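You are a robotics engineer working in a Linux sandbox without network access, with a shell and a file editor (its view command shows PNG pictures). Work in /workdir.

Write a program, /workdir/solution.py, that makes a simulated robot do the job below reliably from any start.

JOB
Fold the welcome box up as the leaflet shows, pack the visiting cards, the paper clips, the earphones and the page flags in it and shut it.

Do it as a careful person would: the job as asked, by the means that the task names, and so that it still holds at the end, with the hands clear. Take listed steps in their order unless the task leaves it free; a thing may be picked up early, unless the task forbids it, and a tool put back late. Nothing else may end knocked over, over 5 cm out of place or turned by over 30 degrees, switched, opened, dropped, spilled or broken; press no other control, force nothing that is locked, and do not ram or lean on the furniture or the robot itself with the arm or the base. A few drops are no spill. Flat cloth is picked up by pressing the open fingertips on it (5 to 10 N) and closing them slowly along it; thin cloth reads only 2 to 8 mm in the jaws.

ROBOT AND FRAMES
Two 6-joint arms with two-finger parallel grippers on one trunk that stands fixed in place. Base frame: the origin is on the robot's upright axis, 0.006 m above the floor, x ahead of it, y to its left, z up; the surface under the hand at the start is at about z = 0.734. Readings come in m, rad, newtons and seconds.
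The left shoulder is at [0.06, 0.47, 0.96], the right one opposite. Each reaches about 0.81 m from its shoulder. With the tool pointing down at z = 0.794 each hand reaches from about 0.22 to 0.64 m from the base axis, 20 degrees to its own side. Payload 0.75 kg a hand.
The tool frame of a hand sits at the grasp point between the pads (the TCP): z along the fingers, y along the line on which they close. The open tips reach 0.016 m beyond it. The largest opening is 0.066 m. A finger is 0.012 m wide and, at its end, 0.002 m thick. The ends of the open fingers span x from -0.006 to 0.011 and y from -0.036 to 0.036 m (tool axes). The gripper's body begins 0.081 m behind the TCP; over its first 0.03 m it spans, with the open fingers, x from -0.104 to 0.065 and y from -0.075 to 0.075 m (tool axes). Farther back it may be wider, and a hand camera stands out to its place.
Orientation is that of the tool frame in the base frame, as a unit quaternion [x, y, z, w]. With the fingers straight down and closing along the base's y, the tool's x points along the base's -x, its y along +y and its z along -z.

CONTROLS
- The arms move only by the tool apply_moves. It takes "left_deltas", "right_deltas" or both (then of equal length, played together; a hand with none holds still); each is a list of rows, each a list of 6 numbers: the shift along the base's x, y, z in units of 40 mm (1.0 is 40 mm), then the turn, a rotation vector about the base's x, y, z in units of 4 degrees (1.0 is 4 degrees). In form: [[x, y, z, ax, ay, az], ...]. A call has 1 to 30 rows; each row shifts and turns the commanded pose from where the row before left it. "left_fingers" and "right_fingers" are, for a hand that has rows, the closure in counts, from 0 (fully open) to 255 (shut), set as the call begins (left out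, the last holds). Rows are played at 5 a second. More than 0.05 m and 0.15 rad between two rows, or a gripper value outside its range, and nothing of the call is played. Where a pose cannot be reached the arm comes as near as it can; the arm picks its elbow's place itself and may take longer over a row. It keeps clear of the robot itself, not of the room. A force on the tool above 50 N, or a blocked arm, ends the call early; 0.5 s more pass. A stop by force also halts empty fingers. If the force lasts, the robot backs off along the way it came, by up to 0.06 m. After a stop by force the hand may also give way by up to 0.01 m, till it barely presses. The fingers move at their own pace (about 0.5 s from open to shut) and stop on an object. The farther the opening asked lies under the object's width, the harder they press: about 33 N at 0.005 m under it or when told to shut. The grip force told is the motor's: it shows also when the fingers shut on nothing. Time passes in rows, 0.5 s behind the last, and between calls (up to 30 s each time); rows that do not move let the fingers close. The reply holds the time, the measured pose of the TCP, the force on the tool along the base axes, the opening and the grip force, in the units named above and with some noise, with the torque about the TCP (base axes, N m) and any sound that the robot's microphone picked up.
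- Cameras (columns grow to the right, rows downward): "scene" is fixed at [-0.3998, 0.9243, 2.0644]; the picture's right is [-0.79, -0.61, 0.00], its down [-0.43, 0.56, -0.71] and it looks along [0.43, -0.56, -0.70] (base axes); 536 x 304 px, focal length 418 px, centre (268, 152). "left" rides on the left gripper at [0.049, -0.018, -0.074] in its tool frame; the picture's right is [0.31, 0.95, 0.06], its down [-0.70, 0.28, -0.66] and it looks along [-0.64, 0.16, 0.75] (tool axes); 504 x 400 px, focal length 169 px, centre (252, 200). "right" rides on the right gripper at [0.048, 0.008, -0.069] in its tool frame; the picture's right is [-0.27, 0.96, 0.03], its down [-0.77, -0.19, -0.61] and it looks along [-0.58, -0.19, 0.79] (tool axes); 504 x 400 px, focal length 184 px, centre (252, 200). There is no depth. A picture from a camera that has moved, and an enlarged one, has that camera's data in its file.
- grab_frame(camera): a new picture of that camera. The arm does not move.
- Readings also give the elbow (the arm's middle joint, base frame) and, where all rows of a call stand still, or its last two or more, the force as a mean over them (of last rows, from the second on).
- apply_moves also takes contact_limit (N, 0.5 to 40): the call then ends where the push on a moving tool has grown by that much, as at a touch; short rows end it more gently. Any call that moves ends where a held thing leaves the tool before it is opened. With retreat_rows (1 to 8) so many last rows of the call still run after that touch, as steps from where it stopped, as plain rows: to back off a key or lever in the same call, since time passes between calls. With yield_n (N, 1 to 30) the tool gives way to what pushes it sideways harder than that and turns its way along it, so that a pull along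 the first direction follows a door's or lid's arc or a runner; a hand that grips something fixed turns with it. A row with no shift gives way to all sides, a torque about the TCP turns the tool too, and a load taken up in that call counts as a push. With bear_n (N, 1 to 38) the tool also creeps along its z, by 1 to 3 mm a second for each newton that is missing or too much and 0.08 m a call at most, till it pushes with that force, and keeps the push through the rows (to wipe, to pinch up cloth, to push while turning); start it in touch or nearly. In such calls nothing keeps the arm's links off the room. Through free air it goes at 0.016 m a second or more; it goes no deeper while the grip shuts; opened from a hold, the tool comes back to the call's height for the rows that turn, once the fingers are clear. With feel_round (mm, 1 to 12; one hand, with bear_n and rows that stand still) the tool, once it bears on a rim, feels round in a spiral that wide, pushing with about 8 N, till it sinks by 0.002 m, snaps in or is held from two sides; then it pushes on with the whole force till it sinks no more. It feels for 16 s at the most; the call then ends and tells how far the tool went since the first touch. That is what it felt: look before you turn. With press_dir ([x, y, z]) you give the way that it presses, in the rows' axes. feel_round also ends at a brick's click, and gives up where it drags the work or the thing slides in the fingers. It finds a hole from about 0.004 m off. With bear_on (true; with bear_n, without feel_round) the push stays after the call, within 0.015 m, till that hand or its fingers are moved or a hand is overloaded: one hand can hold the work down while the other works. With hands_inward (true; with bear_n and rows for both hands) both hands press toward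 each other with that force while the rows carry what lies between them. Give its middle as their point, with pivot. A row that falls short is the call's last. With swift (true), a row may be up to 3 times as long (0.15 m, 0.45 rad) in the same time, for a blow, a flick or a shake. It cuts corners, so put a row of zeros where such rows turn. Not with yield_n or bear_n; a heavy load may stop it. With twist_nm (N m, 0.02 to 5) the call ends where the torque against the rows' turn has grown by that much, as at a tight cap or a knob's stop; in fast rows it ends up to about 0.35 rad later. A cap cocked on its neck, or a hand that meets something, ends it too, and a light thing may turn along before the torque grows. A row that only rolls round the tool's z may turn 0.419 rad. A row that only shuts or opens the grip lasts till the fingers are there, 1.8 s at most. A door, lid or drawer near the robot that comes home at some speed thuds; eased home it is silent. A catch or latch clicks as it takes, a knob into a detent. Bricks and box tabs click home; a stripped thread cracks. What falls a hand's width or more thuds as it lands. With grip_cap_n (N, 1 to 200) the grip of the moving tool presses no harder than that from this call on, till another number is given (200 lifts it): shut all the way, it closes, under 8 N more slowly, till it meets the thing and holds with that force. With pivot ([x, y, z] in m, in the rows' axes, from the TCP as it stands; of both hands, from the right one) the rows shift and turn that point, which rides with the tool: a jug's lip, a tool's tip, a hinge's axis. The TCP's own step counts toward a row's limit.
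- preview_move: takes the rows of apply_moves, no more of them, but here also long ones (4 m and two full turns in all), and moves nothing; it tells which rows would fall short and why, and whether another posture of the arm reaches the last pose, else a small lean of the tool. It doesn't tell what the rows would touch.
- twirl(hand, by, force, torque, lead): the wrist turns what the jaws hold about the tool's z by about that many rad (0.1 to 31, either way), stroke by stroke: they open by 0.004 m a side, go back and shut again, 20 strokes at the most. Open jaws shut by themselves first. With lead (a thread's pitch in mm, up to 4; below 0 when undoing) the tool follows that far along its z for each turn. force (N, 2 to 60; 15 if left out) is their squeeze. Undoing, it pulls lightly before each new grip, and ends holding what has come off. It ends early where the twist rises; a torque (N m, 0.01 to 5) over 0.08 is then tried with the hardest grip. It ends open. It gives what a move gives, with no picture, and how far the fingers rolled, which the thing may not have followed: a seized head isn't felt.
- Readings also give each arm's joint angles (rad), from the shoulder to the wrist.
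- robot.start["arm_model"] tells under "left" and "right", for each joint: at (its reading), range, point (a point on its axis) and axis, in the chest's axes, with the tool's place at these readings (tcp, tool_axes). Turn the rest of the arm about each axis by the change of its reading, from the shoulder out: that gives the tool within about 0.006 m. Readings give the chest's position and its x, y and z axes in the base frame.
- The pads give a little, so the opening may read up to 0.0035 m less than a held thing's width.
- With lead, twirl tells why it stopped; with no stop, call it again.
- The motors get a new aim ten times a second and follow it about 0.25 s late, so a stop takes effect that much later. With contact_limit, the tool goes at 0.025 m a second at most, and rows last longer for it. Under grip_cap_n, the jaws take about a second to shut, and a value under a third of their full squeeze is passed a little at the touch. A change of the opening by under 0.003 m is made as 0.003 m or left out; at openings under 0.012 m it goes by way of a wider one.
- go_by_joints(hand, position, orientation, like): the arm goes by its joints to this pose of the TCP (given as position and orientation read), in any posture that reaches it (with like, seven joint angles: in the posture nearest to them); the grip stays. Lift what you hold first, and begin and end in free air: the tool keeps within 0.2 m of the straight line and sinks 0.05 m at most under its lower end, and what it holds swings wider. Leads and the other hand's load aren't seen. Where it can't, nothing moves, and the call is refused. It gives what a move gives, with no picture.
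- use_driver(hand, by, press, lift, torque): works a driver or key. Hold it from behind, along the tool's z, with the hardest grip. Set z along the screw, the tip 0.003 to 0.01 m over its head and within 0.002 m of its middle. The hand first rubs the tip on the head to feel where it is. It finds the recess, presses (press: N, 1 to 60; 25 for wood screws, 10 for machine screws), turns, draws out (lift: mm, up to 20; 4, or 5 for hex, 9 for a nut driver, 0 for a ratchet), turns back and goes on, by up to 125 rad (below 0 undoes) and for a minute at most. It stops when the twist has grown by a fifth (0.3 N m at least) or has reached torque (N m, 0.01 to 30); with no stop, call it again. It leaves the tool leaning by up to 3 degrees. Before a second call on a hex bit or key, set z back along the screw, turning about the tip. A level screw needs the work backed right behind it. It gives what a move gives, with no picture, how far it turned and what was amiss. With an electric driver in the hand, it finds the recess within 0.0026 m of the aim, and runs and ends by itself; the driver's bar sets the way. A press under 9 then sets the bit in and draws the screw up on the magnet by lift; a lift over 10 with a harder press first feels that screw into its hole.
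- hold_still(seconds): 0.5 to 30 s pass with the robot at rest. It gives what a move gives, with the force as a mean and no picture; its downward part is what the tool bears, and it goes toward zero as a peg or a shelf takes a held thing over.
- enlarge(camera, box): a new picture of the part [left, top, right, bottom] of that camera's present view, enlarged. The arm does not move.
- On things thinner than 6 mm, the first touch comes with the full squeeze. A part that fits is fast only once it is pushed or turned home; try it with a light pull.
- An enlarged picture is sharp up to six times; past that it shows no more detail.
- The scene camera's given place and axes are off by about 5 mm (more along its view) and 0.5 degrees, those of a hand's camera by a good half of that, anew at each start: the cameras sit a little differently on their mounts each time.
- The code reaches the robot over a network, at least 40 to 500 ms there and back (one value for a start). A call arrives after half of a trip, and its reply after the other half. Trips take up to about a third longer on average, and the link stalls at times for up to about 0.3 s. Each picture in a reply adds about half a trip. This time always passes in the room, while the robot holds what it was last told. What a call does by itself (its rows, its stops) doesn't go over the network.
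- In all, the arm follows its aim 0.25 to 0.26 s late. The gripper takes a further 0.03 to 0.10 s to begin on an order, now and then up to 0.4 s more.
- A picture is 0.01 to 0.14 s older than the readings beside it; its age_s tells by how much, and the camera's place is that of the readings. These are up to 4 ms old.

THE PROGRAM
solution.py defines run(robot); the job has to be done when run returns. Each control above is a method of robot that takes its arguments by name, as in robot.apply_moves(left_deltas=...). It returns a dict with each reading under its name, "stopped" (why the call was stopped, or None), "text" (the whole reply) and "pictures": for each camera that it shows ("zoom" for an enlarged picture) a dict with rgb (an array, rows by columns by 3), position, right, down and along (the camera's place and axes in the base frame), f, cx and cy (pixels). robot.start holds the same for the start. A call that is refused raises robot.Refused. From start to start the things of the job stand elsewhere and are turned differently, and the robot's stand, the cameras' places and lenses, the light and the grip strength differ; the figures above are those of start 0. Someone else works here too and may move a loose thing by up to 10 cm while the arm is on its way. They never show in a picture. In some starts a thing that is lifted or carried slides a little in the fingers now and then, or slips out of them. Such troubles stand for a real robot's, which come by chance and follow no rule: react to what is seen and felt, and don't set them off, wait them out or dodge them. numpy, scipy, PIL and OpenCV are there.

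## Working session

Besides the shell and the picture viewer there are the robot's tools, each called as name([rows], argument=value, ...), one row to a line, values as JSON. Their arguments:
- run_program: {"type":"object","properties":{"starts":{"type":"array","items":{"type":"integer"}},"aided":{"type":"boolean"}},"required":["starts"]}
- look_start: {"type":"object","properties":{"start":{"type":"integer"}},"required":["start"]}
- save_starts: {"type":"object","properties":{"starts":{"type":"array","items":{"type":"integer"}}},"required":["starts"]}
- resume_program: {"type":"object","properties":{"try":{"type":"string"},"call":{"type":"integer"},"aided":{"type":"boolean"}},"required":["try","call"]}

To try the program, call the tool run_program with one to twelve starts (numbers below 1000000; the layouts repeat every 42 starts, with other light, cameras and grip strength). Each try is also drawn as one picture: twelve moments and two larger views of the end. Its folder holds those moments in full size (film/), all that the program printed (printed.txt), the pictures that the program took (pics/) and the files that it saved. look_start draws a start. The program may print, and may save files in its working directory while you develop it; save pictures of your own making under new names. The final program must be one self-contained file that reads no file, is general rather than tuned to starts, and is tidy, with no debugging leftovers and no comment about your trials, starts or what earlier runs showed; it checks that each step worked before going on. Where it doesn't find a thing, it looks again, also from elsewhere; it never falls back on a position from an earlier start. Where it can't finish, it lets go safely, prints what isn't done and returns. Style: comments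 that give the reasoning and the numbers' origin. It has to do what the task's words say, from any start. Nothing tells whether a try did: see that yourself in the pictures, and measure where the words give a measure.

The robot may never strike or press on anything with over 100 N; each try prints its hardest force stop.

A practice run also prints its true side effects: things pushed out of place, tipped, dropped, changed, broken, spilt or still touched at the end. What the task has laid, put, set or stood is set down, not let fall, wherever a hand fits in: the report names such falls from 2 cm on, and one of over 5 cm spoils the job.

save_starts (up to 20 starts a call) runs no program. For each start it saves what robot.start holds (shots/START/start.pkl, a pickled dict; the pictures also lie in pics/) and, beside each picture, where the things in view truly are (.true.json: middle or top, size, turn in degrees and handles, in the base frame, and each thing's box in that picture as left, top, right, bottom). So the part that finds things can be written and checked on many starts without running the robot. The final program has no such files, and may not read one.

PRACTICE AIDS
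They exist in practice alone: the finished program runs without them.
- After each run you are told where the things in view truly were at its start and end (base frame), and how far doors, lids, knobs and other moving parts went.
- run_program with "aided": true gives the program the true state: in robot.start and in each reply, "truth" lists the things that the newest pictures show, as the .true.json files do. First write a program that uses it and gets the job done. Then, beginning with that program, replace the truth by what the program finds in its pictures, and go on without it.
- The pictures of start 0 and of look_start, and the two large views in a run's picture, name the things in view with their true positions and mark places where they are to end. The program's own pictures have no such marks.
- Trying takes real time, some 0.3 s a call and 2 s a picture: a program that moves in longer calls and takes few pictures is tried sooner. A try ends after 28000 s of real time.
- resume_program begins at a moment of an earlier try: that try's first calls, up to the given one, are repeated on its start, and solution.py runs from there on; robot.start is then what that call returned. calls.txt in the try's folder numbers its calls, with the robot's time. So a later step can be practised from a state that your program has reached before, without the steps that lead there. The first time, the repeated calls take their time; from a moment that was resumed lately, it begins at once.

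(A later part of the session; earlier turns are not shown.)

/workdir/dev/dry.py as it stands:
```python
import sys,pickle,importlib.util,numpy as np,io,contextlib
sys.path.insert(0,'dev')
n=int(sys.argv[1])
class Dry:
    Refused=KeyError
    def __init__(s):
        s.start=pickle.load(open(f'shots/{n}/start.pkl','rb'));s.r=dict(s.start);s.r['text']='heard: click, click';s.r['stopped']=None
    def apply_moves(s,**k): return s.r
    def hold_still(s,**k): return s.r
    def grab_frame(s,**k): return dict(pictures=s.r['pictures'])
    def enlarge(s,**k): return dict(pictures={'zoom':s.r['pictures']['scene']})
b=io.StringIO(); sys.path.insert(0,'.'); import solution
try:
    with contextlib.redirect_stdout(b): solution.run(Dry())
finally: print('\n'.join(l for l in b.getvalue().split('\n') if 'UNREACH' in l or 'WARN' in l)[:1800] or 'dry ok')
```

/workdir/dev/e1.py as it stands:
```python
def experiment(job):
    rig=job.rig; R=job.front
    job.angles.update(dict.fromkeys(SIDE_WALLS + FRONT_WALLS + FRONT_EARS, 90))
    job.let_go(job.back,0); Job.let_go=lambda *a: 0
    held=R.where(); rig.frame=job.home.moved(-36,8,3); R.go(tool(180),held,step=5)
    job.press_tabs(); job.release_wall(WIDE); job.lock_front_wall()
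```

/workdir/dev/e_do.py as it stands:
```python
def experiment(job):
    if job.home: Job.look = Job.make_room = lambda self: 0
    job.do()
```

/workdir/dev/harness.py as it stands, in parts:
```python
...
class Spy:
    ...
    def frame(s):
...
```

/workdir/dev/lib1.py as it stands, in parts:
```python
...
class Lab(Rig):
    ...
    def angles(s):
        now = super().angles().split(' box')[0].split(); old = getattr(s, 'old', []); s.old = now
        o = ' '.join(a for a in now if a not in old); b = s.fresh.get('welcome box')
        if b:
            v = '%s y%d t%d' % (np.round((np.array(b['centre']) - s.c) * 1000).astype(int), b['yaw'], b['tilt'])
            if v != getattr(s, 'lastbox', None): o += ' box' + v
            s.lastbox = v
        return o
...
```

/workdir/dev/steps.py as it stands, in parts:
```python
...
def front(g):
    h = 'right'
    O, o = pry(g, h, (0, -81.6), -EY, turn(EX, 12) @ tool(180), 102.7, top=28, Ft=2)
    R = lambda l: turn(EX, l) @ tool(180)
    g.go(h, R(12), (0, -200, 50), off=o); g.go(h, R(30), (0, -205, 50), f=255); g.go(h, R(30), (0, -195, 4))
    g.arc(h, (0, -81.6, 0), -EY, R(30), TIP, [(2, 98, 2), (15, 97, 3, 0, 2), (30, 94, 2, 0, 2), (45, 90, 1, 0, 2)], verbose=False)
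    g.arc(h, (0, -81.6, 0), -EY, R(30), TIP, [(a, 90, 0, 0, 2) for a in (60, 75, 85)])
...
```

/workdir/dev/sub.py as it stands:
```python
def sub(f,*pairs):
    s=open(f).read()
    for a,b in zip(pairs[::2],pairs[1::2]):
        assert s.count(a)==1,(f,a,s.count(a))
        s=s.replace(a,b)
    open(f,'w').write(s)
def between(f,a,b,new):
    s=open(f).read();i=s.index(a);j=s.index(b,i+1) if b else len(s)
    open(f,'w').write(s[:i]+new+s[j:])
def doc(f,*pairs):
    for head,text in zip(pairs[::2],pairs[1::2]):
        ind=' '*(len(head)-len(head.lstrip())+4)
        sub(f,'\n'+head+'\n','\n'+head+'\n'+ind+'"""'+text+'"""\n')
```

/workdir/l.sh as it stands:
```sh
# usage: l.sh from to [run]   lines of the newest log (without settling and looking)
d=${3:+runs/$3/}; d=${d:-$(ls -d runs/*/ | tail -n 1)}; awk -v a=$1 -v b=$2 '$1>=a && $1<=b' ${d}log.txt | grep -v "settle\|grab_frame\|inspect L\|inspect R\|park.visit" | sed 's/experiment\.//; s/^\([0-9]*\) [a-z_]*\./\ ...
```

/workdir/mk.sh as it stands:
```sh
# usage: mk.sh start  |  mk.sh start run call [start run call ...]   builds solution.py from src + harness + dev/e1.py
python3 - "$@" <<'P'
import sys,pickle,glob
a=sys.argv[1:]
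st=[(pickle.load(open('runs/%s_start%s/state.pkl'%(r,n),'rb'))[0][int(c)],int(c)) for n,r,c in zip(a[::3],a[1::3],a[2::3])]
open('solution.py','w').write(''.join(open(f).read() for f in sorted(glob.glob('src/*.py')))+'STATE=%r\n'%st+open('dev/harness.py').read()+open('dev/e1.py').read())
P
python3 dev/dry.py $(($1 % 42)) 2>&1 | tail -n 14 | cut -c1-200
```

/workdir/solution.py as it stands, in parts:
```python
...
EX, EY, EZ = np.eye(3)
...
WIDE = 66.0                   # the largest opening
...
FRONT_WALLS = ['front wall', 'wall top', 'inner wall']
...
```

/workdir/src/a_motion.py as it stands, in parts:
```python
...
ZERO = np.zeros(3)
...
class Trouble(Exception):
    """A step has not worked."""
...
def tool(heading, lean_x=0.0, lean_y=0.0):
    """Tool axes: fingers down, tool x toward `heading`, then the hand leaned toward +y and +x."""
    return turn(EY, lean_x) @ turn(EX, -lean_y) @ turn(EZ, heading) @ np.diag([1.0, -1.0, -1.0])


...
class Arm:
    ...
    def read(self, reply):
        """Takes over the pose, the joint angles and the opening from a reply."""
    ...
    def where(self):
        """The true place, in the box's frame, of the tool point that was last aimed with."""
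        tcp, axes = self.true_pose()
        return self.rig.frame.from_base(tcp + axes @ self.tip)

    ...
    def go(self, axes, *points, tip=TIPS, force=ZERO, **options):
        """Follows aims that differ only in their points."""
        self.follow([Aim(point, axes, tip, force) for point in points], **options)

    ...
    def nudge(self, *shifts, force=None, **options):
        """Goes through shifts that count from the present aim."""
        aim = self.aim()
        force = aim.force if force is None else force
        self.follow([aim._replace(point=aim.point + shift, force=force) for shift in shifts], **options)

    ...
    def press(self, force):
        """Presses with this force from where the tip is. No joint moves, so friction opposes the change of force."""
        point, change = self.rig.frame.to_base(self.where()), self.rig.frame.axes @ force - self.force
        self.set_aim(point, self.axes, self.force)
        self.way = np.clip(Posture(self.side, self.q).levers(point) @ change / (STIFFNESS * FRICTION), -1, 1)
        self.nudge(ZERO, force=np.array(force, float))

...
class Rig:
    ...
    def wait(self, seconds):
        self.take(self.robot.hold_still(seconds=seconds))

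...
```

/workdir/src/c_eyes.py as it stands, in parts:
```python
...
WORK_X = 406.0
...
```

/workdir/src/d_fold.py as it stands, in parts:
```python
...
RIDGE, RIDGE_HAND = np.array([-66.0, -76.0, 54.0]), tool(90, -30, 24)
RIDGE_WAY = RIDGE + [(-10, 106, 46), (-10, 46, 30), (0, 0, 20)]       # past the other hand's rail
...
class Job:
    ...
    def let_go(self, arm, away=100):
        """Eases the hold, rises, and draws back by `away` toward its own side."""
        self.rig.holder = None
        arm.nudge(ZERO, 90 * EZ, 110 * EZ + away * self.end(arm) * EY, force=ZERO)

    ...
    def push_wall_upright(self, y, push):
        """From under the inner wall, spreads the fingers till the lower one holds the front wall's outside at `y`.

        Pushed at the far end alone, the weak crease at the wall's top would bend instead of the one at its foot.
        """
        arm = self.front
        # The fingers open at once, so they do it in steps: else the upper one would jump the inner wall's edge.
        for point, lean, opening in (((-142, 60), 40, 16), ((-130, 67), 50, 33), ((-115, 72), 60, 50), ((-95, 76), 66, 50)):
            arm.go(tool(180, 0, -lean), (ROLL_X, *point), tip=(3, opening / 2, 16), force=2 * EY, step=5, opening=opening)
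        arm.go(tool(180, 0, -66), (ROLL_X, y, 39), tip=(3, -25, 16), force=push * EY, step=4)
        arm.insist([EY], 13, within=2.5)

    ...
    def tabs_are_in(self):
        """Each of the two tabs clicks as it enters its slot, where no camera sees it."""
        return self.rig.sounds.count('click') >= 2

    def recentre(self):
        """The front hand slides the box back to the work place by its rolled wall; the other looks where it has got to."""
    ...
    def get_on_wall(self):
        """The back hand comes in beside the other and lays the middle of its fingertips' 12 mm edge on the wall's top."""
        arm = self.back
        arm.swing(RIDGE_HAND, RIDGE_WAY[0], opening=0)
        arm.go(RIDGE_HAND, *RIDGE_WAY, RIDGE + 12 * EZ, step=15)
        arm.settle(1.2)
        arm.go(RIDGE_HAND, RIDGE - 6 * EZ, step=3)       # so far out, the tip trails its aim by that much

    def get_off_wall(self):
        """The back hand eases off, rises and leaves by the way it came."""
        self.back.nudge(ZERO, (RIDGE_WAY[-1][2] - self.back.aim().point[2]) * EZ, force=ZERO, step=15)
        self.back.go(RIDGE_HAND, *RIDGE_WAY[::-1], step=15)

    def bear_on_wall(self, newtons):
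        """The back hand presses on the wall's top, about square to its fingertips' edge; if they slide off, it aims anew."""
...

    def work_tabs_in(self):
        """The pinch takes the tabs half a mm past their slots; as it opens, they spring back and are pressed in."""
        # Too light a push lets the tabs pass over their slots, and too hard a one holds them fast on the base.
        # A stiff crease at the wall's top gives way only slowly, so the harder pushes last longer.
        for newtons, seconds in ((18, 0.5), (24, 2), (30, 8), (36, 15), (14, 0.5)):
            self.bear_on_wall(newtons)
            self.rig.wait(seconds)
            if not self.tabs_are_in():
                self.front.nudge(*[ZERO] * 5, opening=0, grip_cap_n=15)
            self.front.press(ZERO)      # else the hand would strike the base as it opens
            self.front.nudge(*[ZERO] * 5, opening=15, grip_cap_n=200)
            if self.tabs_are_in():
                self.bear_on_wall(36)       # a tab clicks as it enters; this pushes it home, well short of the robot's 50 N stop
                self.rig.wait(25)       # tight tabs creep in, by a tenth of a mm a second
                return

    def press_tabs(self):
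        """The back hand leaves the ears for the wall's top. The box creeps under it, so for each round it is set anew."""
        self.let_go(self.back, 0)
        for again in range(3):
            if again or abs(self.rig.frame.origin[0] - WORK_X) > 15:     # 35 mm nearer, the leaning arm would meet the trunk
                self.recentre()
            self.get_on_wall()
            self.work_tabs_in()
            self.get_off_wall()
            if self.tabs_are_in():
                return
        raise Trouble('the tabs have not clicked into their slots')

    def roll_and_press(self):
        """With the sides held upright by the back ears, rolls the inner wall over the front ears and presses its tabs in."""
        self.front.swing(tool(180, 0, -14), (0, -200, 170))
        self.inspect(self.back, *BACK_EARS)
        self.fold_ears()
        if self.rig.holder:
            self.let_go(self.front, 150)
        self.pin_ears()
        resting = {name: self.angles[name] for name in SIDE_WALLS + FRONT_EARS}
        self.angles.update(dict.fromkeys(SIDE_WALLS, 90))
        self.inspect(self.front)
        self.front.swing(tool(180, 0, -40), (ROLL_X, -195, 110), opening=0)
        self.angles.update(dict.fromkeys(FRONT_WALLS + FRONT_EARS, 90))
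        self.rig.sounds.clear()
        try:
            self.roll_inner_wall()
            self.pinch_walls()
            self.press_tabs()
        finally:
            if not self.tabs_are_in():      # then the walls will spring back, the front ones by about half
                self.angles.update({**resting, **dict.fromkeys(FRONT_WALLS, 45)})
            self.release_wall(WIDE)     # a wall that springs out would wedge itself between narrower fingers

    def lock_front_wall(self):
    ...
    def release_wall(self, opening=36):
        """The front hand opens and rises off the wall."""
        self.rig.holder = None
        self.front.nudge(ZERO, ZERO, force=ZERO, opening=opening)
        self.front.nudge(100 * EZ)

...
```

```bash
cd /workdir && sh l.sh 471 490 096_start32; echo; grep -h "press_tabs R" runs/077_start17/log.txt | sed 's/^\([0-9]*\) [a-z_.]* /\1 /' | cut -c1-120
```

```text
471 press R 35,-76,3.1 e0,0,-0 F-2,-3,-0 WT71 IW110 tab-75.7,3.0 box-7,-2,2 
472 work_tabs_in R 36,-75,3.2 e1,1,-0 F-3,-3,0 w15.1 LS89 RS89 WT82 IW97 tab-74.4,1.8 box-8,-1,2 click click
473 press L -67,-74,49.7 e0,1,-1 f0,-9,-35 F-5,0,-31 LS90 RS90 WT93 IW88 
474 work_tabs_in WT95 IW85 box-9,-2,2 
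475 get_off_wall L -68,-75,74.2 e-1,0,0 F1,0,4 
476 get_off_wall L -75,30,102.0 e1,0,2 F-2,7,2 FW89 WT94 IW86 
477 release_wall R 36,-75,3.3 e1,1,0 F-1,-2,1 w65.6 box-9,9,3 
478 release_wall R 35,-76,101.3 e0,0,-2 F-1,-1,4 box-10,9,3 
483 TRACK True err 4,2,0.4 at 400,5,2 t1049

421 R 39,-78,12.7 e0,0,-0 f0,0,-8 F1,2,-11 w8.5 tab-75.5,3.4 
422 R 35,-79,5.2 e-4,-1,-8 F7,4,-0 w15.5 LS89 RS88 WT70 IW105 tab-71.5,3.3 box-2,4,-1 
424 R 35,-79,5.3 e-4,-1,-8 F3,2,-0 w12.6 FW90 WT70 IW106 tab-71.7,3.3 
425 R 35,-79,5.3 e-4,-1,-8 F3,1,-0 w14.4 WT71 IW105 box-3,4,-1 
427 R 35,-79,5.3 e-4,-1,-8 F3,2,-0 w8.9 LS88 WT71 IW110 tab-75.6,3.1 box-5,4,0 
428 R 35,-79,5.3 e-4,-1,-8 F3,3,1 w14.8 WT70 IW107 tab-73.1,3.2 box-5,5,0 
430 R 35,-79,5.3 e-4,-1,-8 F4,4,0 w11.1 WT70 IW107 BW-1 tab-73.1,3.2 box-6,4,0 
431 R 35,-79,5.3 e-4,-1,-8 F3,1,-1 w15.2 WT71 tab-73.0,3.2 box-6,3,0 
433 R 35,-79,5.4 e-4,-1,-8 F3,2,-0 w8.9 WT71 IW109 tab-75.5,3.0 box-8,5,0 
434 R 35,-79,5.4 e-4,-1,-8 F2,2,0 w14.8 LS89 RS89 WT77 IW102 tab-74.4,2.4 box-11,3,0 
436 R 35,-79,5.4 e-4,-1,-8 F4,3,0 w14.8 WT90 IW90 box-12,3,-1 
```

```bash
cd /workdir && python3 - <<'EOF'
exec(open('dev/sub.py').read())
f='src/d_fold.py'
s=open(f).read()
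a=s.index('    def work_tabs_in(self):'); b=s.index('    def roll_and_press(self):')
s=s[:a]+'''    def work_tabs_in(self):
        """The pinch takes the tabs half a mm past their slots; as it opens, they spring back and are pressed in.

        Tells whether they are home. A stiff crease at the wall's top gives way only slowly, so harder pushes last longer.
        """
        for newtons, seconds in ((18, 0.5), (24, 2), (30, 8), (36, 15), (22, 0.5)):
            if self.front.opening > 10:
                self.bear_on_wall(7)        # under a harder push, the tabs cling to the base and the jaws stall
                self.front.nudge(*[ZERO] * 5, opening=0)
            self.bear_on_wall(newtons)
            self.rig.wait(seconds)
            if not self.tabs_are_in():      # a lighter pinch lets the inner wall slide down between the pads
                self.front.nudge(*[ZERO] * 5, opening=0, grip_cap_n=15)
            self.front.press(ZERO)      # else the hand would strike the base as it opens
            self.front.nudge(*[ZERO] * 5, opening=15, grip_cap_n=200)
            if self.tabs_are_in():
                self.bear_on_wall(36)       # a tab clicks as it enters; this pushes it home, well short of the robot's 50 N stop
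                self.rig.wait(25)       # tight tabs creep in, by a tenth of a mm a second
                return True
        return False

    def press_tabs(self):
        """The back hand leaves the ears for the wall's top. The box creeps under it, so for each round it is set anew."""
        self.let_go(self.back, 0)
        for again in range(3):
            if again or abs(self.rig.frame.origin[0] - WORK_X) > 15:     # 35 mm nearer, the leaning arm would meet the trunk
                self.recentre()
            self.get_on_wall()
            home = self.work_tabs_in()
            self.get_off_wall()
            if home:
                return
        raise Trouble('the tabs have not clicked into their slots')

'''+s[b:]
open(f,'w').write(s)
sub(f,'''        arm = self.front
        arm.nudge(*[ZERO] * 5, opening=0)
        held, self.rig.frame = arm.where(), self.home
''','''        arm = self.front
        arm.go(tool(180), *[np.append(arm.where()[:2], 10)] * 3, opening=15)      # the fingertips rise clear of the base
        arm.nudge(*[ZERO] * 5, opening=0)
        held, self.rig.frame = arm.where(), self.home
''')
EOF
sh mk.sh 32 089 412 >/dev/null; python3 dev/dry.py 16 2>&1 | tail -n 8 | cut -c1-200
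```

```text
dry ok
```

resume_program(try="089_start32", call=412, aided=true)

```text
start 32: the program ran to its end; ended at 965 s after 35 calls; force stops 0; side effects: none; picture: runs/097_start32/film.png
truly, at the start (base frame, m): welcome box middle [0.448, -0.013, 0.743], turned 18.0 degrees; visiting cards middle [0.483, -0.328, 0.751], turned 118.0 degrees; welcome box inside top [0.448, -0.012, 0.745], turned 18.0 degrees; paper clips middle [0.499, 0.336, 0.751], turned 20.0 degrees; earphones middle [0.61, 0.321, 0.752], turned 176.0 degrees; page flags middle [0.551, -0.405, 0.75], turned 157.0 degrees; welcome box left front ear middle [0.376, -0.15, 0.743], turned to -0.0 degrees (shut 90.0, open 0.0); welcome box left side middle [0.342, -0.047, 0.743], turned to 0.0 degrees (shut 90.0, open 0.0); welcome box front wall middle [0.481, -0.114, 0.743], turned to -0.0 degrees (shut 90.0, open 0.0); welcome box wall top middle [0.489, -0.141, 0.743], turned to -0.0 degrees (shut 90.0, open 0.0); welcome box inner wall middle [0.498, -0.167, 0.743], turned to 0.0 degrees (shut 90.0, open 0.0); welcome box left back ear middle [0.31, 0.053, 0.743], turned to 0.0 degrees (shut 90.0, open 0.0); welcome box left lid wing middle [0.287, 0.156, 0.743], turned to 0.0 degrees (shut 90.0, open 0.0); welcome box back wall middle [0.415, 0.088, 0.743], turned to -0.0 degrees (shut 90.0, open 0.0); welcome box lid middle [0.384, 0.184, 0.743], turned to 0.0 degrees (shut 90.0, open 0.0); welcome box right front ear middle [0.587, -0.081, 0.743], turned to -0.0 degrees (shut 90.0, open 0.0)
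truly, at the end (base frame, m): welcome box middle [0.402, 0.012, 0.743], turned 2.0 degrees; visiting cards middle [0.483, -0.328, 0.751], turned 118.0 degrees; welcome box inside top [0.402, 0.013, 0.745], turned 2.0 degrees; paper clips middle [0.497, 0.427, 0.751], turned -180.0 degrees; earphones middle [0.61, 0.321, 0.752], turned 176.0 degrees; page flags middle [0.551, -0.405, 0.75], turned 157.0 degrees; welcome box wall top middle [0.405, -0.067, 0.792], turned to 93.6 degrees (shut 90.0, open 0.0); welcome box front wall middle [0.406, -0.07, 0.768], turned to 89.4 degrees (shut 90.0, open 0.0); welcome box inner wall middle [0.405, -0.063, 0.768], turned to 85.6 degrees (shut 90.0, open 0.0); welcome box right side middle [0.489, 0.015, 0.768], turned to 89.8 degrees (shut 90.0, open 0.0); welcome box left side middle [0.316, 0.008, 0.768], turned to 89.8 degrees (shut 90.0, open 0.0); welcome box right back ear middle [0.458, 0.093, 0.768], turned to 87.5 degrees (shut 90.0, open 0.0); welcome box left back ear middle [0.34, 0.089, 0.768], turned to 86.5 degrees (shut 90.0, open 0.0); welcome box lid flap middle [0.389, 0.315, 0.743], turned to 0.0 degrees (shut 90.0, open 0.0); fuse carrier middle [0.36, 0.547, 0.763], turned -99.0 degrees; welcome box back wall middle [0.398, 0.118, 0.743], turned to -0.0 degrees (shut 90.0, open 0.0)
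truly, parts that move: welcome box left front ear turns from 90 (shut) to 0 (open) degrees: -0 at the start, -0 to 89.6 on the way, 89.6 at the end; welcome box left side turns from 90 (shut) to 0 (open) degrees: 0 at the start, 0 to 91.9 on the way, 89.8 at the end; welcome box front wall turns from 90 (shut) to 0 (open) degrees: -0 at the start, -0 to 90.1 on the way, 89.4 at the end; welcome box wall top turns from 90 (shut) to 0 (open) degrees: -0 at the start, -0 to 94.6 on the way, 93.6 at the end; welcome box inner wall turns from 90 (shut) to 0 (open) degrees: 0 at the start, 0 to 111.2 on the way, 85.6 at the end; welcome box left back ear turns from 90 (shut) to 0 (open) degrees: 0 at the start, 0 to 99.2 on the way, 86.5 at the end; welcome box left lid wing turns from 90 (shut) to 0 (open) degrees: 0 at the start, 0 to 0 on the way, 0 at the end; welcome box back wall turns from 90 (shut) to 0 (open) degrees: -0 at the start, -0.2 to 0.5 on the way, -0 at the end
```

```bash
cd /workdir && sh l.sh 414 470; cat $(ls -d runs/*/ | tail -n 1)printed.txt | head
```

```text
414 experiment R 37,-78,3.0 e1,-2,-0 F-8,-8,3 tab-75.5,3.2 box2,-1,-1 
415 recentre R 35,-80,6.4 e-2,-2,-4 F-7,-6,4 w14.3 LS88 RS88 WT65 IW108 tab-70.4,4.0 box1,-5,-1 tilt1 
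416 recentre R 35,-80,7.1 e-2,-2,-3 F-7,-8,-1 w8.9 WT72 LID1 tab-75.5,3.0 box-1,-3,-1 tilt1 
417 recentre R 34,-81,4.0 e-1,-1,-3 F7,7,-3 WT71 IW109 box-3,-5,0 
418 recentre R 34,-81,4.4 e-1,-1,-3 F7,6,-1 w15.4 FW89 WT67 IW106 tab-69.6,3.9 box-2,-8,0 
422 TRACK True err 5,2,0.2 at 409,-6,0 t892
423 get_on_wall L -78,31,98.0 e-2,1,-2 F-3,6,3 w0.0 tab-69.4,4.0 box-5,-2,0 
424 get_on_wall L -68,-71,60.2 e-2,5,-6 F0,-3,-2 
429 get_on_wall L -66,-77,53.3 e0,-1,5 F3,-8,-8 box-5,-3,0 
430 press L -66,-77,53.1 e0,1,-0 f0,-2,-7 F-2,0,-8 WT68 IW105 tab-69.4,3.9 
431 work_tabs_in R 33,-77,4.6 e0,-2,-3 F6,4,-3 w8.6 FW90 WT70 IW110 tab-75.6,3.1 box-7,-1,2 
432 press L -66,-76,52.6 e0,0,0 f0,-5,-17 F-2,-5,-17 tab-75.7,3.1 
433 work_tabs_in tab-75.6,3.1 
434 work_tabs_in R 33,-77,4.4 e0,-2,-3 F6,5,-2 w8.9 WT71 IW109 tab-75.5,3.0 
435 press R 33,-77,3.9 e0,0,-0 F-4,-4,-3 LS89 RS89 WT75 IW105 tab-75.6,2.6 
436 work_tabs_in R 33,-76,3.0 e1,1,-1 F-5,-4,-1 w14.9 WT81 IW98 tab-74.4,1.9 click click
437 press L -66,-75,50.2 e0,0,-1 f0,-9,-35 F-5,-3,-30 WT91 IW89 
438 work_tabs_in LS90 RS90 LB86 WT95 IW86 
439 get_off_wall L -68,-76,76.0 e-2,-1,2 F1,-2,4 FW89 WT94 
440 get_off_wall L -73,30,102.4 e3,0,2 F-4,6,2 
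441 release_wall R 34,-77,3.3 e1,1,-1 F-2,-1,-2 w65.9 box-7,18,2 
442 release_wall R 32,-77,104.4 e-1,0,0 F0,-1,3 
447 TRACK True err 5,2,0.5 at 407,14,3 t965
```

```bash
cd /workdir && python3 - <<'EOF'
exec(open('dev/sub.py').read())
f='src/d_fold.py'
sub(f,'''        arm.go(RIDGE_HAND, *RIDGE_WAY, RIDGE + 12 * EZ, step=15)
''','''        arm.go(RIDGE_HAND, *RIDGE_WAY, step=15)
        arm.go(RIDGE_HAND, RIDGE_WAY[-1], RIDGE + 12 * EZ, step=8)
''','''            if not self.tabs_are_in():      # then the walls will spring back, the front ones by about half
                self.angles.update({**resting, **dict.fromkeys(FRONT_WALLS, 45)})
            self.release_wall(WIDE)     # a wall that springs out would wedge itself between narrower fingers
''','''            if self.tabs_are_in():
                self.release_wall()
            else:       # the front wall springs back by about half, and would wedge itself between narrower fingers
                self.angles.update({**resting, **dict.fromkeys(FRONT_WALLS, 45)})
                self.release_wall(WIDE)
''')
EOF
cp dev/e_do.py dev/e1.py; sh mk.sh 16 | tail -n 5; cat src/*.py > solution.py; cp solution.py final_098.py; python3 -m pyflakes solution.py 2>&1 | head; python3 -c "import solution; print(solution.run)"; rm -rf src_old98; cp -r src src_old98
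```

```text
WARN 108 fold_sides.fold hands 8 table 15 platform 95 [-64, 55, 32] [0, -52, 3]
python3.13: No module named pyflakes
<function run at 0x7fe4ad62d300>
```

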